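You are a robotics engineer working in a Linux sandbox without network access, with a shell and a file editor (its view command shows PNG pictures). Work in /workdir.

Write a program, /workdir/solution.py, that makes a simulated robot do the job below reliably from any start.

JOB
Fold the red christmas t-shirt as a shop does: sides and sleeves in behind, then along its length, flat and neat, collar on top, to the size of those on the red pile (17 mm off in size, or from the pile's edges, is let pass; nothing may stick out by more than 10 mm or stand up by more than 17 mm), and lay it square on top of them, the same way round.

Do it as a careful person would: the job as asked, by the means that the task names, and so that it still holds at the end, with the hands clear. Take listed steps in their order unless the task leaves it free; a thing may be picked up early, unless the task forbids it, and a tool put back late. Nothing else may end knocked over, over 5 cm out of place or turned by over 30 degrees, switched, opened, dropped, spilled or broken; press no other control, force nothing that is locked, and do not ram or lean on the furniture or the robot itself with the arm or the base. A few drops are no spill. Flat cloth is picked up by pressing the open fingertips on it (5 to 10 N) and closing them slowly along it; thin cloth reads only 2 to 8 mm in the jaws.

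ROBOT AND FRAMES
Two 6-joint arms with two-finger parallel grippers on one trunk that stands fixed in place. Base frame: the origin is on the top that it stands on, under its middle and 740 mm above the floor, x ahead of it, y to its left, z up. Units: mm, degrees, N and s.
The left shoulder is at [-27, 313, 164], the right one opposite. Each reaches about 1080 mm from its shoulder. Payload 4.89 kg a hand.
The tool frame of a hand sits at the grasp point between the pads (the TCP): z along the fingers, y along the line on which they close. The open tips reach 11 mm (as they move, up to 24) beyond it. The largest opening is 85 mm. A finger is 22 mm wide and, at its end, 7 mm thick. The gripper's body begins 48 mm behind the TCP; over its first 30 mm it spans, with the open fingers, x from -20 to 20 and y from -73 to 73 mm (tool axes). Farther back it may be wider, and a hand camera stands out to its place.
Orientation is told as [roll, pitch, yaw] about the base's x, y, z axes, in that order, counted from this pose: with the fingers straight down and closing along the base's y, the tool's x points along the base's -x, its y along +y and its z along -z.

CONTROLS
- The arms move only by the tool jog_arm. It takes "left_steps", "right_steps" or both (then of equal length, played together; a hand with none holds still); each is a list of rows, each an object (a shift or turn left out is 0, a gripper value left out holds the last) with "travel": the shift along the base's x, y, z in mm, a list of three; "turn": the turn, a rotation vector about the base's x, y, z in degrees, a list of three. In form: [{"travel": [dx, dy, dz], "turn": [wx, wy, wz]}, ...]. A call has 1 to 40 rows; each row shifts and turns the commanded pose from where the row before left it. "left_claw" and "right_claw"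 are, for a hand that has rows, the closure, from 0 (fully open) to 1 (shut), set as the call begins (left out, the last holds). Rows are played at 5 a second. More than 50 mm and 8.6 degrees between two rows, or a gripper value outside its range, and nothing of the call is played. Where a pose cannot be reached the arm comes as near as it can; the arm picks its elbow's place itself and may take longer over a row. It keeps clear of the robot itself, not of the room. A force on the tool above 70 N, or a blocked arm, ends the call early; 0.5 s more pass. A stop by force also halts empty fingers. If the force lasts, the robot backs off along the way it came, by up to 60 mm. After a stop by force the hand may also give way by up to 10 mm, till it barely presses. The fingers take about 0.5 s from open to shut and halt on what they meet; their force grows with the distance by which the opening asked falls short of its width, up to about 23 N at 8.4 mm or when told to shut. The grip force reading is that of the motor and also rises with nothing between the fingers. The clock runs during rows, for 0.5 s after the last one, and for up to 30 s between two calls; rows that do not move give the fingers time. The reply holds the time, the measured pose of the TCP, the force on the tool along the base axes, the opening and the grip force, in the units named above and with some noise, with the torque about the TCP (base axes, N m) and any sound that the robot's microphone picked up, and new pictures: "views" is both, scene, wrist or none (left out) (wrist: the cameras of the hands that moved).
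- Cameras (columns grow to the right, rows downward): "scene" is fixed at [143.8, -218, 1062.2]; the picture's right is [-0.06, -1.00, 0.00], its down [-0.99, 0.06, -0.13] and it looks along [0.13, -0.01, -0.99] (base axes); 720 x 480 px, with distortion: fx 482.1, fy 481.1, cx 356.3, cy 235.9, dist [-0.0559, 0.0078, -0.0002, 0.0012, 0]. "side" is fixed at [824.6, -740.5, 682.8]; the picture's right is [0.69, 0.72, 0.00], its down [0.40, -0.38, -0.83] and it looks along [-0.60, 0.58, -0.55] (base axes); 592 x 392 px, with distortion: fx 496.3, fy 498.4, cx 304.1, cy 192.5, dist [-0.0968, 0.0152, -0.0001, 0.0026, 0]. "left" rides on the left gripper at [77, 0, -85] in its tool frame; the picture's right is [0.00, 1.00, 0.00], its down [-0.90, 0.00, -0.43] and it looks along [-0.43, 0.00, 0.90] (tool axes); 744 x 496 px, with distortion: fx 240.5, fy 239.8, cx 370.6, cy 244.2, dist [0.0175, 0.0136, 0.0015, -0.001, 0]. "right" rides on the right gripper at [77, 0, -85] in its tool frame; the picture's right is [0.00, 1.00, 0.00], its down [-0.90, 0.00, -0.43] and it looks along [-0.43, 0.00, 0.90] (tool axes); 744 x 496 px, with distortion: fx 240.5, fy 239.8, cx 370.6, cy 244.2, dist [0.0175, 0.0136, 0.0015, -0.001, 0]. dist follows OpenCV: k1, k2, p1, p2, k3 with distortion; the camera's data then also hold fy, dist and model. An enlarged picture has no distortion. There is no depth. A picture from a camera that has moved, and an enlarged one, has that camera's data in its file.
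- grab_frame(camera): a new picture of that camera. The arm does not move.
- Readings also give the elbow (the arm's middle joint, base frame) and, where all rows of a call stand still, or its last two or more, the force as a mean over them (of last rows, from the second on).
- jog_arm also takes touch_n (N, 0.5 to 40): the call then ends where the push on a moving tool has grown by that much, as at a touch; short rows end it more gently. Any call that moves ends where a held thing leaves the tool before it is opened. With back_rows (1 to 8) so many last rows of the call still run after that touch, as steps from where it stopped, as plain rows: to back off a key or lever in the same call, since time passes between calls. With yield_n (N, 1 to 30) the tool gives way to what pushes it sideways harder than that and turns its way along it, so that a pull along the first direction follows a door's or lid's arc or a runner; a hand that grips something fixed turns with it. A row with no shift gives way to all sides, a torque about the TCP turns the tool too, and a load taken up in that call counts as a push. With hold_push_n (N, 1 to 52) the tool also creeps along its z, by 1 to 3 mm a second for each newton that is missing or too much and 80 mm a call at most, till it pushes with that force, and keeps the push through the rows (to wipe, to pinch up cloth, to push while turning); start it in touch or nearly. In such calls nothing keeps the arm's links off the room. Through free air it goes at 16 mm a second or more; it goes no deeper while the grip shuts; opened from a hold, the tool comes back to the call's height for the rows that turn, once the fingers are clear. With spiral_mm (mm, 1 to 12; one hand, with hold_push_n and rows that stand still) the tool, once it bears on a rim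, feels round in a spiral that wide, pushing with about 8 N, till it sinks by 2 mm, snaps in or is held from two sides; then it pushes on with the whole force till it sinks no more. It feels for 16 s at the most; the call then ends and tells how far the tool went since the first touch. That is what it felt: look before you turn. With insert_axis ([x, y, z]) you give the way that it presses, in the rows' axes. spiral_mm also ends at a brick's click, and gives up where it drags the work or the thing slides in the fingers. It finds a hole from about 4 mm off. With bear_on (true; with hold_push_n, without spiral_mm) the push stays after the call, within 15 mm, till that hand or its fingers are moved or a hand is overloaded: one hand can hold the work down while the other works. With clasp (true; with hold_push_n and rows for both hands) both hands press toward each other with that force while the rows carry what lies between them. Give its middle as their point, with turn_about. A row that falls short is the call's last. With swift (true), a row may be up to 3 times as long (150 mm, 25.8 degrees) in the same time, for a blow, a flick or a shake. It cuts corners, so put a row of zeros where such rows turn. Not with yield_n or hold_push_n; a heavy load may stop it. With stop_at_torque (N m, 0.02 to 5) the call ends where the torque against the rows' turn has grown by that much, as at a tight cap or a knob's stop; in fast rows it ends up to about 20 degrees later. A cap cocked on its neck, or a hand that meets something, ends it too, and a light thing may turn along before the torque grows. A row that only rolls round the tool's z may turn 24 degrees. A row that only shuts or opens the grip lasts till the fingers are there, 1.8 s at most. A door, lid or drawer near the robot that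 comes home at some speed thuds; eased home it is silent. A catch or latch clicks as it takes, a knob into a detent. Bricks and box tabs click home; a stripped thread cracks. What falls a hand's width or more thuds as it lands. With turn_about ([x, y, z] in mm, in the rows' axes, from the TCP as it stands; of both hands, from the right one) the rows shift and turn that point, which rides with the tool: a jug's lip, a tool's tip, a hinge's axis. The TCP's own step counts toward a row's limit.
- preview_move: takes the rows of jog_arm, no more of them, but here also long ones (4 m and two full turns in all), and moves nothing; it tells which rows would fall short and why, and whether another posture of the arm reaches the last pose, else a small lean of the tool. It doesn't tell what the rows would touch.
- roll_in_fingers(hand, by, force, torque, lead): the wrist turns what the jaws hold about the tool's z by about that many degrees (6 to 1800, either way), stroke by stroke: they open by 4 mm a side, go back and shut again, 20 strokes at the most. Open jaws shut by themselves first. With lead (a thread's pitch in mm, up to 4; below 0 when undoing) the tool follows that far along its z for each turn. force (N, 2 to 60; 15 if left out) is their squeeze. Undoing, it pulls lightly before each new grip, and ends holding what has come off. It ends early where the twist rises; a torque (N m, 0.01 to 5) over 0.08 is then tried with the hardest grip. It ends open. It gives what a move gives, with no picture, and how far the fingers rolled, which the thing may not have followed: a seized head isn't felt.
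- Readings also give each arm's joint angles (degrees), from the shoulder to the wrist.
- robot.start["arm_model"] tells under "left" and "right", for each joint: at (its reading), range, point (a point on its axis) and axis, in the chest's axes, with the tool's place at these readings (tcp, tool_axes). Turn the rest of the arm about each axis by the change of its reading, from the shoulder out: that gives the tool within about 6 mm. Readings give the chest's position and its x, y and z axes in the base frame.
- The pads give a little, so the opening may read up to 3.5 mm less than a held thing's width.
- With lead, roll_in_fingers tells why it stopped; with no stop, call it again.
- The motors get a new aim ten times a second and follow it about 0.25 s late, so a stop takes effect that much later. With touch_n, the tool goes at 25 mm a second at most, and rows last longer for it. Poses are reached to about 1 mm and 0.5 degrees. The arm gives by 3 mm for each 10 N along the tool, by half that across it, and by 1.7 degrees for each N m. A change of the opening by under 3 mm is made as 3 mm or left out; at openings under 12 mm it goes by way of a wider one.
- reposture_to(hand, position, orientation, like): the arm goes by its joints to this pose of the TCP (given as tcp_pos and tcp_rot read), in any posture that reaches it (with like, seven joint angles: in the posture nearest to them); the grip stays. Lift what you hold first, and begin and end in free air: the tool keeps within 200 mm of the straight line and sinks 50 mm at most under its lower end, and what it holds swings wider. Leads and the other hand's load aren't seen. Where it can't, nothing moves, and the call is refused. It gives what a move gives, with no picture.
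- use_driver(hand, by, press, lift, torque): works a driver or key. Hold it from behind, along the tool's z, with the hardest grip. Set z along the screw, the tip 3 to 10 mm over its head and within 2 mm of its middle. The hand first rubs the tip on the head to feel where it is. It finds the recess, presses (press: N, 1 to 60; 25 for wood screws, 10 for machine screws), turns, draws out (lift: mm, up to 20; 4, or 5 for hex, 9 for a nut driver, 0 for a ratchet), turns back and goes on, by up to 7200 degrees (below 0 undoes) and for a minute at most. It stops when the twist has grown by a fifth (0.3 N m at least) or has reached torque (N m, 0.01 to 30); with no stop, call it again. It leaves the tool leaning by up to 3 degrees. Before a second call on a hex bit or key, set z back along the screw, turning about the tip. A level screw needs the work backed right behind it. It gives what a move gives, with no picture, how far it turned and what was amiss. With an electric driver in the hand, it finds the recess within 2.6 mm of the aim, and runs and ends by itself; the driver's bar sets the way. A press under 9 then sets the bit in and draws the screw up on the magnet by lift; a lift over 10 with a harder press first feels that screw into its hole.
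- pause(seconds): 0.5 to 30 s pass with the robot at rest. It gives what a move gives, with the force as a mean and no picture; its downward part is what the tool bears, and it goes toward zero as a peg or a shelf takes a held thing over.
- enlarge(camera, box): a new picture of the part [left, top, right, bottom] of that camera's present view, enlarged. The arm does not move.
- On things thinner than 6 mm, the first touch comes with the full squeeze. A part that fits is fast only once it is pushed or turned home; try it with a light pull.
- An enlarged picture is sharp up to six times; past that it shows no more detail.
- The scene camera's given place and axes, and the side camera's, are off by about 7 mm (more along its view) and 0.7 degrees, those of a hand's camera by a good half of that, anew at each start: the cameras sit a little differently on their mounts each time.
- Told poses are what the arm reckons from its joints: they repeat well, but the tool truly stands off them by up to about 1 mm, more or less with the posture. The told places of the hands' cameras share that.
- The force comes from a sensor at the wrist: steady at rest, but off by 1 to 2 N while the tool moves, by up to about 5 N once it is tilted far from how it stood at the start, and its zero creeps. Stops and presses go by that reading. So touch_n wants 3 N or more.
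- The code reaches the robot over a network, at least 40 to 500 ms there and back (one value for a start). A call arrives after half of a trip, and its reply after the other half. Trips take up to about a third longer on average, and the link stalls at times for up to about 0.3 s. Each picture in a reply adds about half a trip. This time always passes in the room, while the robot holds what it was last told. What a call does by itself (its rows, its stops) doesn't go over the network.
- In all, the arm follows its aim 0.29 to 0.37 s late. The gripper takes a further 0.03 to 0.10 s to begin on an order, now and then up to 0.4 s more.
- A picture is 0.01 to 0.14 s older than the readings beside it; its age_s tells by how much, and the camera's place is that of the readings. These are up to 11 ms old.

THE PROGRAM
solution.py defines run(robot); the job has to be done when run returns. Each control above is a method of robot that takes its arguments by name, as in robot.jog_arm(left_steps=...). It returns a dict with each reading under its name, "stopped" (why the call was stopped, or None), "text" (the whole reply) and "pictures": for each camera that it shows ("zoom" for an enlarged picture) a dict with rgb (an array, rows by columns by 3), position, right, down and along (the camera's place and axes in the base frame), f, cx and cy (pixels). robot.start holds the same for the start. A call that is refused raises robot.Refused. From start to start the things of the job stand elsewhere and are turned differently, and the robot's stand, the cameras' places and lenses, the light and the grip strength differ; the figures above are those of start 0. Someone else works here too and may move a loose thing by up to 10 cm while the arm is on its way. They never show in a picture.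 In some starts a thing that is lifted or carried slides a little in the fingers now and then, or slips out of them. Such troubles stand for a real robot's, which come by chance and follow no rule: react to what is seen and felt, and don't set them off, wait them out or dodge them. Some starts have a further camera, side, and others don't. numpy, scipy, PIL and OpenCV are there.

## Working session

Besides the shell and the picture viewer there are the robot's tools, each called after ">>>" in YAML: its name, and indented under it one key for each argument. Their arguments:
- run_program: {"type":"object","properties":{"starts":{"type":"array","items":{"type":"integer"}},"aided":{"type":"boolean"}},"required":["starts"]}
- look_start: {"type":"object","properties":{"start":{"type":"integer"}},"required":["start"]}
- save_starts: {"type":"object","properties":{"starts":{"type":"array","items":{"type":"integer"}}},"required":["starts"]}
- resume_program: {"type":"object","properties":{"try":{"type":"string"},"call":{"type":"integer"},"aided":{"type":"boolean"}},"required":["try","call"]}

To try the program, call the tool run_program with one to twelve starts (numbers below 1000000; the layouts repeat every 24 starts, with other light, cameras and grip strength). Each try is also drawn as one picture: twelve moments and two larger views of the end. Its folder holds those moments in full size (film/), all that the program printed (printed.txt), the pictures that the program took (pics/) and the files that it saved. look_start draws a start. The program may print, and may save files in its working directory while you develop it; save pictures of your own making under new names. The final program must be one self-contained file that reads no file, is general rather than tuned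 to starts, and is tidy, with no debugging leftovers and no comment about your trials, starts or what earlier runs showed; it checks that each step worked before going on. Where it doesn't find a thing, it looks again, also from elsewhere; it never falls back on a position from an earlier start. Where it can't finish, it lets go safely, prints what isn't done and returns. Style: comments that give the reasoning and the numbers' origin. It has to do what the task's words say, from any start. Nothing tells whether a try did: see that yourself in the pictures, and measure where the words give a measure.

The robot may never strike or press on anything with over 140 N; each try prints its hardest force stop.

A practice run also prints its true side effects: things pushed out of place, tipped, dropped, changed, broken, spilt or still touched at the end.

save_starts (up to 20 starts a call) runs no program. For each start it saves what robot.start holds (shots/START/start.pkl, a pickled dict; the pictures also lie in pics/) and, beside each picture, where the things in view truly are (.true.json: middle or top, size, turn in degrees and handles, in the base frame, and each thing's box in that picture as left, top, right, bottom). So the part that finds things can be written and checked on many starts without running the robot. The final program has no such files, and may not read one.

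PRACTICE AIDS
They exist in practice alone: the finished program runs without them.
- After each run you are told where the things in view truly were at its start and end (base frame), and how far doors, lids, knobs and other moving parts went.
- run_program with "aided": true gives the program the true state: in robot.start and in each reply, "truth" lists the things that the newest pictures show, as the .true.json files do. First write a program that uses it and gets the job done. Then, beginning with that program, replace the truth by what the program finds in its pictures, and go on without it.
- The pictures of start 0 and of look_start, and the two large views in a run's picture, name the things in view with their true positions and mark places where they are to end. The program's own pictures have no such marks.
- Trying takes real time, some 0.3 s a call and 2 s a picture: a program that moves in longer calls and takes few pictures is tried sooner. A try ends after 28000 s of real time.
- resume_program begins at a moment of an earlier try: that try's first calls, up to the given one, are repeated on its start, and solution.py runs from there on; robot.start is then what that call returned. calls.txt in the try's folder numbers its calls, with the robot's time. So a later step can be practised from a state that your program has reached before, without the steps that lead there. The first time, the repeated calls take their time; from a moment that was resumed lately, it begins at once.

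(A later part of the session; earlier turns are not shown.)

```bash
cd /workdir && cat src/a_head.py src/par.py src/dev.py src/z_dev.py src/h_job.py src/g_fold.py
```

```text
import contextlib
import itertools
from collections import namedtuple

import cv2
import numpy as np
from scipy import ndimage, optimize, spatial
from scipy.spatial.transform import Rotation

HANDS = ("left", "right")
UP = np.array([0.0, 0.0, 1.0])


class Trouble(Exception):
    """A step did not work; the caller looks again and decides anew."""


def unit(v):
    v = np.asarray(v, float)
    return v / (np.linalg.norm(v, axis=-1, keepdims=True) + 1e-9)


def heading(degrees):
    return np.stack([np.cos(np.radians(degrees)), np.sin(np.radians(degrees))], -1)


def angle(v):
    return np.degrees(np.arctan2(v[..., 1], v[..., 0]))


def wrap(degrees):
    return (degrees + 180) % 360 - 180


def across(v):
    """v turned a quarter turn anticlockwise."""
    return np.stack([-v[..., 1], v[..., 0]], -1)


def length(v):
    return np.linalg.norm(v, axis=-1)

P=dict(lays=9,attempts=3,tmax=300,tbite=7,tgap=32,tilt=100,lean=25,hemwipe=0,zoom=0,stop='',loose=45,
 cuffw=297.,sgap=30.,sbite=11,spull=6,sspread=0,back0=8,back1=0,sup=75,slean=0,sz=9,sstep=25,swipe=35,srel=30,width=-2,second=-3,xc=310,slidegap=0,
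 lgap=34.,lbite=12,lcol=62.,lover=22,llean=0,lz=20,lwipe=30,lrel=30,
 pgap=50,pin=16,pbite=14,drag=10,over=12,endz=14,pwipe=30,plean=0,prel=30)
LEAN=dict(slean=35,sz=14,srel=16,llean=35,lz=28,lrel=18,plean=25,endz=20,prel=20)
TIPH=dict(cuffw=322.)
VARS={20:LEAN,8:{**LEAN,**TIPH},14:TIPH,16:{**LEAN,'sgap':24.,'sbite':7,'lgap':28.,'lbite':8},11:{},9:{**LEAN,**TIPH,'sspread':8},0:{**LEAN,'slidegap':30},19:TIPH,6:{**LEAN,**TIPH},2:{'slidegap':30},13:LEAN,1:LEAN}
P.update(VARS.get(START,{}))
RESUME=dict(src='013',stage='spread',place=(360,110),stop='strip')
import os, time, traceback, pickle
START=int(os.getcwd().split('start')[-1]) if 'start' in os.getcwd() else 0
LAY=START%24; VAR=START//24
def log(*a):
    f1=lambda x:np.round(np.asarray(x,float),2 if np.abs(x).max()<2 else 0 if np.size(x)>3 and np.abs(x).max()>50 else 1).tolist() if isinstance(x,(np.ndarray,float,np.floating)) and np.size(x) else [f'{q.name}:{q.lineno}' for q in x] if isinstance(x,list) and x and hasattr(x[0],'lineno') else tuple(f1(y) for y in x) if isinstance(x,tuple) else x
    with open('log.txt','a') as f: print(*[str(f1(x)).replace('.0,',',').replace('.0]',']') for x in a],file=f)
def trace_reply(s):
    l=s.reply; I=lambda v:str([int(round(x)) for x in v]).replace(' ','')
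    names=[f.name for f in traceback.extract_stack()[-7:-1] if f.name not in ('play','move','jog','run','job','shift')]
    log('  ','/'.join(names[-2:]),l['time_s'],*[f"| {I(s.poses[k])} F{I(l[h+'_wrist_force'])} {l[h+'_finger_gap']}/{l[h+'_grip_force']:.0f}" for k,h in enumerate(HANDS)])
    ex=[x for x in l['text'].split('\n') if not x.startswith(('left_','right_','chest','time_s','left joints','right joints','stops so','picture')) and 'as much as was asked' not in x]
    if ex and ex!=['']: log('    !',str(ex)[:260])
    global TRUTH
    for t in l.get('truth') or []:
        if 'own_corners' in t and 'christmas' in t['name']: TRUTH=t; log('    T',t.get('own_corners'),t.get('neck'),t.get('lies_open'),t.get('top_z'))
TRUTH={}; COUNT=[0]
def snap(name,view,z,c,half,lines=(),dots=()):
    s=half/200; g=np.stack(np.meshgrid(c[0]+half-s*np.arange(400),c[1]+half-s*np.arange(400),indexing='ij'),-1)
    im=cv2.remap(view.picture['rgb'],*(np.float32(v) for v in view.pixels(g,z)),cv2.INTER_CUBIC)[:,:,::-1].copy()
    px=lambda p:np.round((np.array(c)+half-p)/s)[...,::-1].astype(np.int32)
    for l in lines: cv2.polylines(im,[px(l)],True,(255,255,0))
    for p,col in dots: cv2.circle(im,tuple(map(int,px(p))),0,col,-1)
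    for k,p in enumerate(TRUTH.get('own_corners',[]) if name=='shirt' else []): cv2.circle(im,tuple(map(int,px(np.array(p[:2])))),4,(0,255,255) if k<2 else (255,255,0),-1)
    cv2.putText(im,f"top {TRUTH.get('top_z')}",(300,392),0,.5,(0,255,255),1)
    COUNT[0]+=1; cv2.imwrite(f's{COUNT[0]:02d}_{name}.png',im); log('snap',COUNT[0],name,'top',TRUTH.get('top_z'))
def snap_sight(s):
    o=s.outline; half=max(170,np.ptp(o,axis=0).max()/2+45)
    dots=[(p,(0,255,0) if e<9 else (255,0,0)) for p,e in zip(s.frame(*PATTERN.T),s.off)] if s.frame else []
    snap(s.name,s.view,CLOTH_Z,(o.min(0)+o.max(0))/2,half,dots=dots+[(p,(0,255,255)) for p in o[~s.seen]])
def side_zoom(A,name,c,half):
    p=SIDE or A.robot.start['pictures'].get('side')
    if p is None: return
    X=np.array([*c,20])[:3]-p['position']; z=X@p['along']
    u=p['cx']+p['f']*(X@p['right'])/z; v=p['cy']+p['f']*(X@p['down'])/z; d=half*p['f']/z; H,W=392,592
    try:
        q=A.robot.enlarge(camera='side',box=[int(max(0,u-d)),int(max(0,v-d*.8)),int(min(W,u+d)),int(min(H,v+d*.8))])
        COUNT[0]+=1; cv2.imwrite(f's{COUNT[0]:02d}_z{name}.png',q['pictures']['zoom']['rgb'][:,:,::-1])
    except Exception as e: log('zoom',str(e)[:100])
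SIDE=None
class Done(Exception): pass
def save_table(t):
    d={k:v for k,v in t.__dict__.items() if k!='arms'}; d['pile']=(t.pile.corners(),t.pile.axis)
    p=t.arms.robot.start['pictures'].get('side'); d['sidecam']=d.get('sidecam') or (p and {k:v for k,v in p.items() if k!='rgb'})
    pickle.dump(d,open('table.pkl','wb'))
def hand_zoom(A,name):
    side_zoom(A,name,(*A.poses[np.argmax(np.abs(A.poses[:,1])),:2],20),90)
_run=run
def run(robot):
    t0=time.time(); c0=time.process_time()
    try:
        if robot.start['time_s']>0:
            global SIDE_GAP
            P.update(RESUME); SIDE_ROWS[1]=P['cuffw']; SIDE_GAP=P['sgap']; log(RESUME)
            arms=Arms(robot); arms.gaps=[float(np.clip(arms.reading(h,'finger_gap'),0,85)) for h in (0,1)]
            table=Table.__new__(Table); table.arms=arms; d=pickle.load(open(f"/workdir/runs/{P['src']}_start{START}/table.pkl",'rb'))
            table.__dict__.update(d); table.pile=Box(*d['pile']); table.fence(d['wall']); save_table(table)
            globals()['SIDE']=d.get('sidecam')
            job(table,Spreader(table) if P['stage']=='spread' else None,Folder(table),table.place(*P['place']),P['stage'])
        else: _run(robot)
    except Done: pass
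    except Exception as e: log('EXC',traceback.format_exc()[-900:]); print('EXC',str(e)[:150])
    log('real',time.time()-t0,time.process_time()-c0)
# ---------------------------------------------------------------------------
# The job
# ---------------------------------------------------------------------------

def set_down(table):
    """After trouble: lower whatever is still held beside the pile, let go and rise."""
    arms = table.arms
    arms.read_back()
    holding = [h for h in arms.holding if arms.reading(h, "finger_gap") >= 0.5]
    if holding and arms.poses[holding, 2].max() > CLEAR:
        shift = table.place(min(320, table.end - 130), table.border + 250) - arms.poses[holding, :2].mean(0)
        for tracks in ({h: [arms.here(h, (*shift, max(0, 450 - arms.poses[h, 2])), ALOFT),
                            arms.here(h, (*shift, CLEAR - arms.poses[h, 2]), ALOFT)] for h in holding},
                       {h: [arms.here(h, (0, 0, CLEAR - arms.poses[h, 2]), PASSING)] for h in holding}):
            with contextlib.suppress(Trouble):
                arms.move(tracks)
                break
    arms.holding = sorted(set(arms.holding) | {h for h in (0, 1) if arms.poses[h, 2] < CLEAR - 5})
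    with contextlib.suppress(Trouble):
        arms.release()


def job(table, spreader, folder, place, stage="spread"):
    frame = Frame(place - 215 * table.place(0, 1), table.place(0, 1))  # DEV
    if stage == "spread":
        sight = spreader.spread(place)
        if P["stop"] == "flat": raise Done  # DEV
        frame = folder.fold_sides(sight)
    if stage in ("spread", "strip"):
        frame = folder.fold_length(frame)
    else: frame = Frame(place - 115 * table.place(0, 1), table.place(0, 1))  # DEV
    if P["stop"] != "packet": table.measure_pile()
    folder.lay_on_pile(frame)
    view = table.look(table.pile.origin + (10, 0), 300)
    snap("final", view, table.top + 20, table.pile.origin, 160, [table.pile.corners()])  # DEV
    side_zoom(table.arms, "final", (*table.pile.origin, 50), 150)  # DEV


def run(robot):
    arms = Arms(robot)
    table = Table(arms)
    save_table(table)  # DEV
    spreader, folder = Spreader(table), Folder(table)
    place = table.place(260, 110)
    for _ in range(P["attempts"]):
        try:
            job(table, spreader, folder, place)
            return
        except Trouble as why:
            print("Trouble:", why)
            log("TROUBLE", why, traceback.extract_tb(why.__traceback__)[1:][-4:])  # DEV
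            set_down(table)
            place = table.place(280, table.border + 220)
            if arms.reply["time_s"] > P["tmax"]: return  # DEV
# ---------------------------------------------------------------------------
# Folding
# ---------------------------------------------------------------------------

def edge(sight, frame, side, low, high):
    """How far from the frame's middle line the outline runs on one side (+1 or -1), between two w."""
    u, w = frame.local(sight.outline).T
    stations = np.arange(low, high + 1, 8.0)
    return np.array([np.max(side * u[np.abs(w - station) < 4], initial=0) for station in stations])


def ends(sight, frame, u):
    """The least and the greatest w of the outline, at one u."""
    local = frame.local(sight.outline)
    w = local[np.abs(local[:, 0] - u) < 6, 1]
    if len(w) < 2:
        raise Trouble("the shirt has an odd shape")
    return w.min(), w.max()


def pulled(frame, side, rows, pulls):
    """The frame after its middle line was drawn to one side by `pulls` at two rows."""
    first, second = frame(side * pulls, rows)
    axis = unit(second - first)
    return Frame(first - rows[0] * axis, axis)


SIDE_ROWS, SIDE_GAP = np.array([10.0, P["cuffw"]]), P["sgap"]      # the hem's corner and the cuff


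def side_way(frame, goal, side, u, line):
    """The hands' way for a side fold: from u in `frame`, over u = line in `goal`."""
    flap, yaw = u - SIDE_GAP / 2 - line, closing(frame.right)
    last_yaw = yaw + wrap(angle(goal.axis) - angle(frame.axis))
    rows = SIDE_ROWS + (0, P["sspread"])
    way = [both(frame(side * u, SIDE_ROWS), 0, yaw, give=PINCHING), both(frame(side * (u + 4), SIDE_ROWS), 14, yaw)]
    return way + [both(goal(side * (line + out * flap + back * np.array([P["back0"], P["back1"]])), rows),
                       z + up * np.minimum(0.8 * flap, P["sup"]), last_yaw, -side * lean * P["slean"] * goal.right)
                  for out, back, z, up, lean in ((1, 0, 14, 0, 0), (0.5, 0, 10, 0.7, 0), (-0.1, 0, 10, 1, 0.3),
                                                 (-0.7, 1, 12, 0.5, 0.8), (-1, 1, P["sz"], 0, 1))]


class Folder:
    """Folds the shirt that lies face down, and lays it on the pile."""

    def __init__(self, table):
        self.table, self.arms = table, table.arms

    def fold_sides(self, sight):
        """Gives the strip's frame."""
        table = self.table
        width = table.pile.size[0] + P["width"]
        near = -int(np.sign(sight.frame.right[0]))
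        sight = self.look_again(self.fold_side(sight, near, width / 2, (0, 0)), near)
        beyond = sight.frame(-near * np.array([HEM_CORNER[0] + 10, 235]), SIDE_ROWS)[:, 0] - min(table.end - 8, table.wall - 55)
        if beyond.max() > 12:
            sight = self.look_again(self.slide_in(sight, near, beyond), near)
        first = np.median(edge(sight, sight.frame, near, 30, 370))
        # Far enough from the arms' bases for the hands to reach the collar later.
        x = min(P["xc"], table.wall - 275)
        pulls = x - sight.frame(0, np.array([10.0, 295.0]))[:, 0]
        return self.fold_side(sight, -near, width - first + P["second"], pulls)

    def look_again(self, expected, near):
        """The shirt after the first fold."""
        sight = self.table.shirt(expected(-near * 40, 215), 340, "half")
        sight.fit((-np.inf, self.table.end), expected)
        if sight.agreement((PATTERN[:, 0] * near < 60) & (PATTERN[:, 1] < 220)) < 0.3:
            raise Trouble("the first fold has shifted the shirt")
        log("half", sight.frame.local(expected.origin), float(wrap(angle(sight.frame.axis) - angle(expected.axis))), edge(sight, sight.frame, near, 10, 400)[::4])  # DEV
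        return sight

    def slide_in(self, sight, near, beyond):
        """Draw the half-folded shirt towards the robot, till its far sleeve lies on the table."""
        arms, frame, rows = self.arms, sight.frame, np.array([60.0, 310.0])
        u = np.array([edge(sight, frame, near, w, w)[0] for w in rows])
        # The collar's end may gain on the hem till the shirt lies square.
        pulls = np.array([max(beyond[0], beyond[1] - np.ptp(rows) * max(frame.axis[0], 0), 22), max(beyond[1], 22)])
        gap = P["slidegap"]
        inset = 12 if gap else 20
        goal = pulled(frame, near, rows, pulls)
        yaw = closing(frame.right) if gap else closing(frame.axis)
        last_yaw = yaw + wrap(angle(goal.axis) - angle(frame.axis))
        log("slide", pulls, u)  # DEV
        choice = arms.choose([both(frame(near * (u - inset), rows), 0, yaw, give=PINCHING),
                              both(goal(near * (u - inset - gap / 2), rows), 10, last_yaw, give=PINCHING)], gap)
        if gap:
            arms.pinch(choice, 1)
            arms.follow(choice.way[1:], step=20)
            arms.release(near * 25 * goal.right)
        else:
            arms.press(choice, 1)
            last = choice.way[-1, :, :6].copy()
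            last[:, 2] = arms.poses[:, 2]
            arms.play([last], step=12)
            arms.shift({0: (0, 0, 50), 1: (0, 0, 50)})
        return goal

    def fold_side(self, sight, side, line, pulls):
        """Take the hem corner and the cuff of one side, draw them out by `pulls`
        and turn them over, so that the fold's outside comes to u = line.
        Gives the frame in which the shirt then lies."""
        arms, frame = self.arms, sight.frame
        u = np.array([np.median(edge(sight, frame, side, w - 8, w + 8)) for w in SIDE_ROWS + (4, 0)]) - P["sbite"]
        u -= np.maximum(frame(side * u, SIDE_ROWS)[:, 0] - (self.table.end - 20), 0)
        # The inner jaw gathers half the opening; a little more pull makes the cloth taut.
        goal = pulled(frame, side, SIDE_ROWS, np.maximum(pulls, SIDE_GAP / 2 + P["spull"]))
        log("side", side, float(line), u, np.array(pulls, float), goal.origin, float(angle(goal.axis)))  # DEV
        choice = arms.choose(side_way(frame, goal, side, u, line), SIDE_GAP)
        arms.pinch(choice)
        arms.follow(choice.way[1:], step=P["sstep"])
        if P["zoom"]: hand_zoom(arms, "held")  # DEV
        arms.release(-side * P["swipe"] * goal.right, P["srel"])
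        return goal

    def fold_length(self, frame):
        """Lay the hem on the shoulders. Gives the frame of the packet: at its
        fold, towards the collar."""
        table, arms, gap = self.table, self.arms, P["lgap"]
        sight = table.shirt(frame(0, 215), 300, "strip")
        snap_sight(sight)  # DEV
        side_zoom(arms, "strip", frame(0, 290), 150)  # DEV
        box = Box(sight.outline, frame.axis)
        frame = Frame(box(0, -box.size[1] / 2), box.axis)
        log("strip", box.size, edge(sight, frame, -1, 10, 400)[::4], edge(sight, frame, 1, 10, 400)[::4], ends(sight, frame, -78), ends(sight, frame, 78))  # DEV
        if P["stop"] == "strip": raise Done  # DEV
        if abs(box.size[0] - table.pile.size[0]) > P["loose"]:
            raise Trouble("the sides are not folded to the pile's width")
        columns = np.array([-1, 1]) * P["lcol"]
        hem = np.array([ends(sight, frame, u)[0] for u in columns])
        shoulders = np.mean([ends(sight, frame, u)[1] for u in (-78, 78)])
        held = hem + P["lbite"] + gap / 2
        # Drawn towards the pile's side, the collar comes away from the arm's base.
        pull = np.clip(table.side * frame(0, shoulders)[1] - 280, gap / 2 + 8, 110)
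        goal = Frame(frame(0, -pull), frame.axis)
        last = shoulders - (held - hem) + P["lover"]
        line, flap = (held + last) / 2, (last - held) / 2
        yaw = closing(frame.axis)
        low = table.top + 25 if pull > 40 else 25
        way = [both(frame(columns, hem + P["lbite"]), 0, yaw, give=PINCHING), both(frame(columns, hem + 16), low, yaw)]
        way += [both(goal(columns, line + out * flap), z, yaw, lean * P["llean"] * frame.axis)
                for out, z, lean in ((-1 + 0.002 * low, low, 0), (-0.4, 115, 0), (0.3, 115, 0.3), (0.8, 65, 0.8), (1, P["lz"], 1))]
        choice = arms.choose(way, gap)
        arms.pinch(choice, 2)
        arms.follow(choice.way[1:], step=30)
        arms.release(P["lwipe"] * frame.axis, P["lrel"])
        return Frame(goal(0, line.mean()), frame.axis)

    def lay_on_pile(self, frame):
        """Take the packet by its corners at the collar, through all its layers,
        so that it hangs closed; then lay it face up on the pile, fold first."""
        table, arms, pile, gap = self.table, self.arms, self.table.pile, P["pgap"]
        sight = table.shirt(frame(0, 115), 250, "packet")
        snap_sight(sight)  # DEV
        side_zoom(arms, "packet", frame(0, 115), 150)  # DEV
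        box = Box(sight.outline, frame.axis)
        frame = Frame(box(0, -box.size[1] / 2), box.axis)
        columns = np.array([-1, 1]) * (box.size[0] / 2 - P["pin"])
        spans = np.array([ends(sight, frame, u) for u in columns])
        log("packet", box.size, spans, edge(sight, frame, -1, 10, 200)[::4], edge(sight, frame, 1, 10, 200)[::4])  # DEV
        if P["stop"] == "packet": raise Done  # DEV
        if np.abs(box.size - pile.size).max() > P["loose"]:
            raise Trouble("the packet is not of the pile's size")
        rows = spans[:, 1] - P["pbite"]
        grasps = frame(columns, rows)
        hang = rows.mean() - gap / 2
        goal = Frame(pile(0, -box.size[1] / 2), pile.axis)
        turn, yaw = wrap(angle(-pile.axis) - angle(frame.axis)), closing(frame.axis)
        direction, span = angle(grasps[1] - grasps[0]), length(grasps[1] - grasps[0])
        over, high = frame(0, 60), table.top + hang + 50
        way = [both(grasps, 0, yaw, give=PINCHING)]
        way += [both(frame(columns, rows - back), z, yaw, give=give)
                for back, z, give in ((20, 60, HOLDING), (90, 180, ALOFT), (rows.mean() - 60, high, ALOFT))]
        way += [both(spanning((over + goal(0, -20)) / 2, direction + turn / 2, span), high, yaw + turn / 2, give=ALOFT)]
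        held = rows - gap / 2
        way += [both(goal(-columns, held - hang + w), table.top + z, yaw + turn, lean * P["plean"] * pile.axis, ALOFT if z > 80 else HOLDING)
                for w, z, lean in ((-P["drag"], hang + 45, 0), (-P["drag"], hang - 5, 0), (0.25 * hang, 0.8 * hang, 0.3),
                                   (0.7 * hang, 0.42 * hang, 0.7), (hang + P["over"], P["endz"], 1))]
        choice = arms.choose(way, gap)
        arms.pinch(choice, 4)
        arms.follow(choice.way[1:6], step=35, rest=2)
        side_zoom(arms, "hang", (*goal(0, -20), 170), 200)  # DEV
        arms.follow(choice.way[6:], step=25)
        arms.release(P["pwipe"] * pile.axis, P["prel"])
```

```bash
cd /workdir && cat src/c_move.py src/e_table.py
```

```text
# ---------------------------------------------------------------------------
# Moving the arms
# ---------------------------------------------------------------------------

OPEN = 85.0                     # the largest opening
CLEAR = 90.0                    # fingertips this high pass over any heap of one shirt
Choice = namedtuple("Choice", "cost way hands gap")


def parked(hand, yaw=0.0):
    """Out of the way: ahead of the arm's own base and above all cloth."""
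    return at((380, 1.1 * BASES[hand, 1]), 260, yaw, give=IDLE)


class Arms:
    """Both arms, with the poses and openings that were last asked of them."""

    def __init__(self, robot):
        self.robot, self.reply = robot, robot.start
        self.poses, self.gaps, self.holding, self.walls = np.zeros((2, 6)), [OPEN, OPEN], [], []
        self.read_back()

    def reading(self, hand, name):
        return np.asarray(self.reply[HANDS[hand] + "_" + name], float)

    def read_back(self):
        """Take the measured poses for the commanded ones."""
        for hand in (0, 1):
            turn = Rotation.from_euler("xyz", self.reading(hand, "tcp_rot"), degrees=True)
            back = turn.apply(UP)
            lean = unit(back[:2]) * np.degrees(np.arccos(min(back[2], 1)))
            yaw = (Rotation.from_rotvec([*across(lean), 0], degrees=True).inv() * turn).as_rotvec(degrees=True)[2]
            yaw = self.poses[hand, 3] + wrap(yaw - self.poses[hand, 3])
            self.poses[hand] = np.r_[self.reading(hand, "tcp_pos") - TIP * back, yaw, lean]

    def here(self, hand, shift=(0, 0, 0), give=HOLDING):
        return np.r_[self.poses[hand] + np.r_[shift, 0, 0, 0], give]

    def rows(self, poses, step, turn_step):
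        """Both hands' rows from here through pairs of poses."""
        rows, frames = [[], []], [tcp_frame(p) for p in self.poses]
        for start, end in zip([self.poses] + list(poses), poses):
            change = end - start
            turn = np.abs(change[:, 3]) + length(change[:, 4:])
            count = int(np.ceil(max((length(change[:, :3]) + 0.45 * turn).max() / step, turn.max() / turn_step) - 0.01))
            for k in range(1, count + 1):
                for hand in (0, 1):
                    place, rot = tcp_frame(start[hand] + change[hand] * k / count)
                    rows[hand].append({"travel": (place - frames[hand][0]).tolist(),
                                       "turn": (rot * frames[hand][1].inv()).as_rotvec(degrees=True).tolist()})
                    frames[hand] = place, rot
        return rows

    def in_reach(self, poses):
        """Whether the robot's own check passes the way too."""
        for coarse in (1, 1.5, 2, 3, 5):
            left, right = self.rows(poses, 45 * coarse, 10 * coarse)
            if len(left) <= 40:
                break
        text = self.robot.preview_move(left_steps=left, right_steps=right)["text"] if left else ""
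        if "fall short" in text: log("    preview", text[:250])  # DEV
        return "fall short" not in text

    def plan(self, tracks):
        """A free way from here through {hand: waypoints}, and its cost. A hand
        without a track steps aside if it is empty and in the way."""
        count = len(next(iter(tracks.values())))
        way = []
        for hand in (0, 1):
            aside = HOLDING if hand in self.holding or self.poses[hand, 2] < CLEAR - 5 else (150, 150, 0, 90, 30, 30)
            way.append([self.here(hand, give=np.zeros(6))]
                       + list(tracks.get(hand, [self.here(hand, give=aside)] * count)))
        # The balls are only a likeness: where the robot objects, more room is left.
        for margin in (14, 26, 40):
            poses, cost, room = make_room(np.stack(way, 1), self.gaps, self.walls, margin)
            if room < 0:
                break
            if self.in_reach(poses[1:]):
                return poses[1:], cost
        raise Trouble("there is no free way")

    def play(self, poses, step=45, gaps=(), rest=0, **options):
        """Go through pairs of poses, by at most `step` mm a row, with new
        openings {hand: gap}; then stand still for `rest` rows."""
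        for hand in gaps:
            self.gaps[hand] = gaps[hand]
        rows = [some + [{}] * max(rest, not some) for some in self.rows(poses, step, 8)]
        self.poses = poses[-1].copy()
        for k in range(0, len(rows[0]), 40):
            for hand, name in enumerate(HANDS):
                options.update({name + "_steps": rows[hand][k:k + 40], name + "_claw": 1 - self.gaps[hand] / OPEN})
            self.reply = self.robot.jog_arm(**options)
            trace_reply(self)  # DEV
            if self.reply["stopped"] or "out of reach" in self.reply["text"]:
                aim = self.poses.copy()
                self.read_back()
                if "touch_n" in options and self.reply["stopped"]:
                    return
                # Falling short on the way does no harm if the hands got there in the end.
                if self.reply["stopped"] or k + 40 < len(rows[0]) or np.abs(self.poses - aim).max() > 4:
                    raise Trouble("a move ended early: %s" % (self.reply["stopped"] or "out of reach"))

    def move(self, tracks, **options):
        self.play(self.plan(tracks)[0], **options)

    def shift(self, shifts, **options):
        """Short straight moves: {hand: [dx, dy, dz]}."""
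        self.move({hand: [self.here(hand, shift)] for hand, shift in shifts.items()}, **options)

    def way_to(self, goals):
        """Poses by which empty hands go up, over and through {hand: waypoints};
        where that way is barred, they go higher or by their parking places."""
        rise = {h: self.here(h, (0, 0, max(0, CLEAR - self.poses[h, 2])), ALOFT) for h in goals}
        tries = []
        for detour in (0, 1, 2):
            tracks = {}
            for h, goal in goals.items():
                via = [np.r_[rise[h][:6] + (goal[0] - rise[h])[:6] * t, PASSING] for t in (1 / 3, 2 / 3)]
                for point in via:
                    point[2], point[8] = max(point[2], CLEAR + 20) + 120 * (detour == 1), 0
                    if detour == 2:
                        point[:3] = parked(h)[:3]
                tracks[h] = [rise[h], *via, *goal]
            try:
                tries.append(self.plan(tracks))
            except Trouble:
                continue
            if tries[-1][1] < 20:
                break
        if not tries:
            raise Trouble("there is no free way")
        return min(tries, key=lambda found: found[1])[0]

    def choose(self, way, gap, orders=None):
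        """Share out the tracks of a way [n, 1 or 2, 12] among the hands. The
        jaws close alike at yaws half a turn apart, so those are tried too.
        Gives the least strained Choice, its way bent to be free."""
        way, choices = np.array(way), []
        for order in orders or ([(0, 1), (1, 0)] if way.shape[1] == 2 else [(0,), (1,)]):
            turned = []
            for k, hand in enumerate(order):
                options = [way[:, k] + np.eye(12)[3] * 180 * n for n in range(-3, 4)]
                turned.append([t for t in options if arm_shape(hand, t[:, :6], gap)[1][:, 2].min() > -70])
            for tracks in itertools.product(*turned):
                pairs = np.array([[self.here(h) if h in self.holding else parked(h) for h in (0, 1)]] * len(way))
                pairs[:, order] = np.stack(tracks, 1)
                pairs[..., :6], cost, room = make_room(pairs, [gap, gap], self.walls)
                if room >= 5:
                    cost += sum(abs(pairs[0, h, 3] - self.poses[h, 3]) for h in order) / 200
                    choices.append(Choice(cost, pairs, list(order), gap))
        if not choices:
            raise Trouble("the hands can't reach there")
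        best = min(choices, key=lambda choice: choice.cost)
        log("choice", best.cost, best.hands, len(choices))  # DEV
        return best

    def press(self, choice, surface=0.0):
        """Press the fingertips on the cloth at the choice's first waypoints."""
        first, hands, gap = choice.way[0], choice.hands, choice.gap
        goals = {h: [np.r_[first[h, :2], CLEAR, first[h, 3:6], ALOFT], first[h]] for h in hands}
        for other in {0, 1} - set(hands) - set(self.holding):
            goals[other] = [first[other]] * 2
        for hand in hands:
            self.gaps[hand] = gap
        *over, last = self.way_to(goals)

        def down_to(z):
            target = last.copy()
            for h in hands:
                # A leaning fingertip (22 mm wide) touches with its corner, and
                # open fingers are shorter than shut ones by about gap^2 / 900.
                sideways, lengthways = np.abs(heading(last[h, 3] + np.array([0, 90])) @ np.radians(last[h, 4:]))
                target[h, 2] = z + surface + 11 * sideways + (gap / 2 + 5) * lengthways - gap ** 2 / 900
            return target

        self.play([*over, down_to(30), down_to(8), down_to(0)])
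        for _ in range(4):
            # The arm gives 0.3 mm a newton; 5 to 10 N are wanted.
            missing = np.array([7 - self.reading(h, "wrist_force")[2] for h in hands])
            if np.abs(missing).max() < 3.5:
                return
            target = self.poses.copy()
            target[hands, 2] -= 0.3 * missing
            self.play([target])

    def pinch(self, choice, surface=0.0):
        self.press(choice, surface)
        target = self.poses.copy()
        target[choice.hands, 2] += choice.gap ** 2 / 900
        self.holding += choice.hands
        self.play([target], gaps={h: 0.0 for h in choice.hands}, rest=1)
        self.check_hold()

    def check_hold(self):
        # Empty jaws read 0; two layers of this cloth read 1.5 mm or more.
        if any(self.reading(h, "finger_gap") < 0.5 for h in self.holding):
            raise Trouble("a hand holds no cloth")

    def follow(self, way, **options):
        """Carry the cloth through pairs of waypoints."""
        self.move(dict(enumerate(zip(*way))), **options)
        self.check_hold()

    def stretch(self, most):
        """Draw the hands apart till the cloth is taut. Gives their distance."""
        apart = self.poses[0, :2] - self.poses[1, :2]
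        shift = np.r_[unit(apart) * (most - length(apart)) / 2, 0]
        self.shift({0: shift, 1: -shift}, step=8, touch_n=3)
        self.read_back()
        self.check_hold()
        log("span", length(self.poses[0, :2] - self.poses[1, :2]))  # DEV
        return length(self.poses[0, :2] - self.poses[1, :2])

    def release(self, wipe=(0, 0), gap=30.0):
        """Open a little, and rise clear. The edge that was held stands between
        the jaws; a low stroke of the hands by `wipe` lays it down first."""
        hands, self.holding = self.holding, []
        if hands:
            self.play([self.poses], gaps={h: gap for h in hands})
            self.move({h: [self.here(h, (*wipe, 0)), self.here(h, (*wipe, 50), ALOFT)] for h in hands}, step=14)
CLOTH_Z = 3.0                   # the height of a flat shirt's outline


class Sight:
    """The shirt in one picture: its outline, and which points of it are true
    edges rather than the end of what shows."""

    def __init__(self, view, red, outline, seen):
        self.view, self.red, self.outline, self.seen = view, red, outline, seen
        self.middle = MAP[filled(outline)].mean(0)
        self.frame = self.off = None

    def fit(self, flat_x, expected=None):
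        self.frame, self.off = fit_pattern(self.outline, self.seen, flat_x, expected)
        snap_sight(self)  # DEV

    def agreement(self, part):
        """The share of a part of the pattern that the outline follows."""
        return (self.off[part] < 9).mean()

    def print_shows(self):
        """Whether the outline encloses much that is not red."""
        inside = ndimage.binary_erosion(filled(self.outline), iterations=5)
        return (inside & ~self.red).sum() * CELL ** 2 > 2500

    def tip(self, k):
        """Outline point k as a tip: its place and the way into the cloth."""
        near = self.outline[(k + np.arange(-12, 13)) % len(self.outline)]
        return self.outline[k], unit(near.mean(0) - self.outline[k])

    def farthest(self, direction, near, reach):
        """The outline's tip in a direction, within reach of a place; or None."""
        close = length(self.outline - near) < reach
        if close.any():
            return self.tip(np.argmax(np.where(close, self.outline @ direction, -np.inf)))
        return None

    def corner(self, local):
        """The outline's tip at a corner of the pattern, if that corner lies flat."""
        place, near = self.frame(*local), length(PATTERN - local) < 50
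        tip = self.farthest(self.frame(*unit(local - (0, 200))) - self.frame.origin, place, 50)
        if tip is None:
            return None
        # A pleat may have shifted the corner; it then still has the pattern's shape.
        off = spatial.cKDTree(self.outline[self.seen]).query(self.frame(*PATTERN[near].T) + tip[0] - place)[0]
        return tip if self.agreement(near) > 0.6 or (off < 8).mean() > 0.85 else None

    def tips(self):
        """The outline's tips, those that stand out most first."""
        chord = (np.roll(self.outline, 10, 0) + np.roll(self.outline, -10, 0)) / 2
        score = length(self.outline - self.middle) + 2 * ((self.outline - chord) * outward(self.outline)).sum(1)
        score = np.where(ndimage.minimum_filter1d(self.seen, 5, mode="wrap"), score, 0)
        peaks = np.flatnonzero((score == ndimage.maximum_filter1d(score, 21, mode="wrap")) & (score > 0))
        return [self.tip(k) for k in peaks[np.argsort(-score[peaks])]]


class Table:
    """The table's far end, the pile and the shirt, as the hand cameras show them."""

    def __init__(self, arms):
        self.arms, self.mounts = arms, np.zeros((2, 6))
        self.fence(520.0)           # room for a first look; the far side may be a wall
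        views = [self.look(np.array([260.0, 110 * s]), 380, hand, 90 * s) for hand, s in ((0, 1), (1, -1))]
        self.find_end(views)
        self.top = 40.0             # a first guess at the pile's height
        self.search_pile(views)
        self.calibrate()
        self.measure_pile()

    def fence(self, wall):
        # A wall behind the robot is out of the cameras' sight; it can be no
        # nearer than the pole of the scene camera, which leans back to x = -205.
        self.wall = wall
        self.arms.walls = [(np.array([1.0, 0, 0]), wall - 8), (np.array([-1.0, 0, 0]), 205.0)]

    def look(self, place, z, hand=None, yaw=0.0):
        """A picture of a place, with the fingertips at height z. A lean of 15
        degrees and this lead put the place in the middle of what the fingers
        leave free."""
        arms = self.arms
        hand = int(place[1] < 0) if hand is None else hand
        tips = np.minimum(place + heading(yaw) * (63 + 0.14 * z), (self.wall - 130, np.inf))
        goals = {hand: at(tips, z, yaw, 15 * heading(yaw), VIEWING)}
        if 1 - hand not in arms.holding:
            goals[1 - hand] = parked(1 - hand, np.clip(arms.poses[1 - hand, 3], -100, 100))
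        arms.gaps[hand] = OPEN
        arms.play(arms.way_to({h: [goal] for h, goal in goals.items()}), rest=1)
        arms.read_back()
        picture = arms.robot.grab_frame(camera=HANDS[hand])["pictures"][HANDS[hand]]
        balls = np.concatenate([arm_shape(h, arms.poses[h], arms.gaps[h])[0] for h in (0, 1)] + [STAND_BALLS])
        # The radii hold a safety margin of about a fifth that hides nothing.
        return View(picture, self.mounts[hand], balls, 0.8 * np.r_[BALL_RADIUS, BALL_RADIUS, STAND_RADIUS])

    def find_end(self, views):
        """The table ends where the colour steps most along x: at the dark foot
        of a wall, or at an edge beyond which the bluish floor shows."""
        part = (MAP[:, 0, 0] > 330)[:, None], np.abs(MAP[0, :, 1]) < 330
        part = np.ix_(np.flatnonzero(part[0]), np.flatnonzero(part[1])[::6])
        places, steps = MAP[part], []
        for view in views:
            rgb = view.map(0)[part]
            bare = view.shows(places.reshape(-1, 2), 0).reshape(places.shape[:2])
            bare = ndimage.binary_erosion(bare & (redness(rgb) < RED) & (rgb.min(-1) > 40), np.ones((9, 1)))
            step = ndimage.gaussian_filter1d(np.log(rgb + 5), 2, axis=0, order=1)
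            steps.append(np.ma.masked_array(step, np.dstack([~bare] * 3)))
        steps = np.ma.concatenate(steps, 1)
        profile = np.ma.median(steps, axis=1).filled(0) * (steps.count(1) > 10)
        k = np.argmax(length(profile))
        red, _, blue = profile[max(k - 10, 0):k + 10].sum(0)
        self.end = places[k, 0, 0]
        # Blue gains about 18 % on red over an edge, and nothing on a wall.
        self.fence(2000.0 if blue - red > 0.08 else self.end - 8)
        log("end", self.end, float(blue - red))  # DEV

    def search_pile(self, views):
        """Find the pile in these pictures, or else in pictures from elsewhere."""
        places = [np.array([x, y]) for x in (180.0, 380.0) for y in (250.0, -250.0)]
        while True:
            found = [f for f in (find_pile(view, self.top) for view in views) if f and f[0] > 0.55]
            if found:
                _, self.tree, self.pile = max(found, key=lambda f: f[0])
                return
            if not places:
                raise Trouble("the pile is not to be seen")
            views = [self.look(places.pop(0), 380)]

    def calibrate(self):
        """Both cameras look at the pile's tree from several sides. That gives
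        the errors of their mounts, and the pile's height."""
        # Seen from the table's middle, the tree is not behind the nearer arm's shoulder.
        sights, place = [], np.array([max(self.tree[0], 240), self.tree[1] - 80 * np.sign(self.tree[1])])
        for hand, (yaw, z) in itertools.product((0, 1), ((90, 320), (0, 220), (-90, 320))):
            try:
                view = self.look(place - (60 * (yaw == 0), 0), z, hand, yaw * (1, -1)[hand])
            except Trouble:
                continue
            sights += [(hand, view.picture, np.array(view.pixels(tree, self.top)))
                       for tree in view.trees(self.top) if length(tree - self.tree) < 30
                       and view.shows(tree + 32 * heading(np.arange(0.0, 360, 45)), self.top).all()]

        def misfit(x):
            # The mounts err by about 4 mm and 0.4 degrees; a tree is found to 0.5 px.
            mounts = x[3:].reshape(2, 6)
            errors = [(View(picture, mounts[hand]).pixels(x[:2], x[2]) - pixel) / 0.5 for hand, picture, pixel in sights]
            return np.concatenate(errors + [(x[:3] - start[:3]) / 30, (mounts / [3, 3, 3, 0.3, 0.3, 0.3]).ravel()])

        start = np.r_[self.tree, self.top, np.zeros(12)]
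        best = optimize.least_squares(misfit, start, loss="soft_l1", f_scale=2).x
        self.tree, self.top, self.mounts = best[:2], best[2], best[3:].reshape(2, 6)
        log("calib", len(sights), best, misfit(best)[:2 * len(sights)] / 2)  # DEV

    def measure_pile(self):
        """The pile's top, from straight above, where its sides don't show."""
        for _ in range(3):
            view = self.look(self.pile.origin + (10, 0), 300)
            found = find_pile(view, self.top)
            if not found or found[0] < 0.55:
                self.search_pile([])
                continue
            moved = length(found[2].origin - self.pile.origin)
            _, self.tree, self.pile = found
            patch = outlines(view.red(self.top) & filled(self.pile.corners(14)), 0)[0]
            if moved < 40 and view.shows(patch, self.top).mean() > 0.9:
                self.pile = Box(patch, self.pile.axis)
                break
        # The shirt is folded on the other side of the table, beyond `border`.
        self.side = -np.sign(self.pile.origin[1])
        self.border = (self.side * self.pile.corners()[:, 1]).max()
        log("pile", self.pile.origin, float(angle(self.pile.axis)) - 90, self.pile.size, self.top, self.tree, self.pile.local(self.tree))  # DEV
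        snap("pile", view, self.top, self.pile.origin, 160, [self.pile.corners()])  # DEV

    def place(self, x, out):
        """The place at x, `out` mm to the working side."""
        return np.array([x, self.side * out], float)

    def sight(self, view, z=CLOTH_Z):
        """The largest red patch beside the pile, or None."""
        corners = self.pile.corners(8)
        corners = np.r_[view.onto(corners, self.top, z), view.onto(self.pile.corners(14), 0, z)]
        pile = filled(cv2.convexHull(np.float32(corners))[:, 0])
        red = view.red(z)
        loops = outlines(red & ~pile, 3000)
        if not loops:
            return None
        outline = loops[0]
        beside = outline + 7 * outward(outline)
        column, row = np.clip(cells(beside), 0, np.array(red.shape[::-1]) - 1).T
        seen = view.shows(beside, z) & ~pile[row, column] & (outline[:, 0] < self.end - 3)
        return Sight(view, red, outline, seen)

    def shirt(self, place, z=380, name="shirt"):
        """Look at the shirt; again if it is elsewhere or partly out of sight."""
        elsewhere = [self.place(x, out) for x, out in ((280, 250), (280, -50), (280, -330), (80, 200))]
        for _ in range(6):
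            sight = self.sight(self.look(place, z))
            if sight is None:
                if not elsewhere:
                    break
                place, z = elsewhere.pop(0), 380
            elif sight.seen.all() or length(sight.middle - place) < 70:
                sight.name = name  # DEV
                return sight
            else:
                place = sight.middle
        raise Trouble("the shirt is not to be seen")
```

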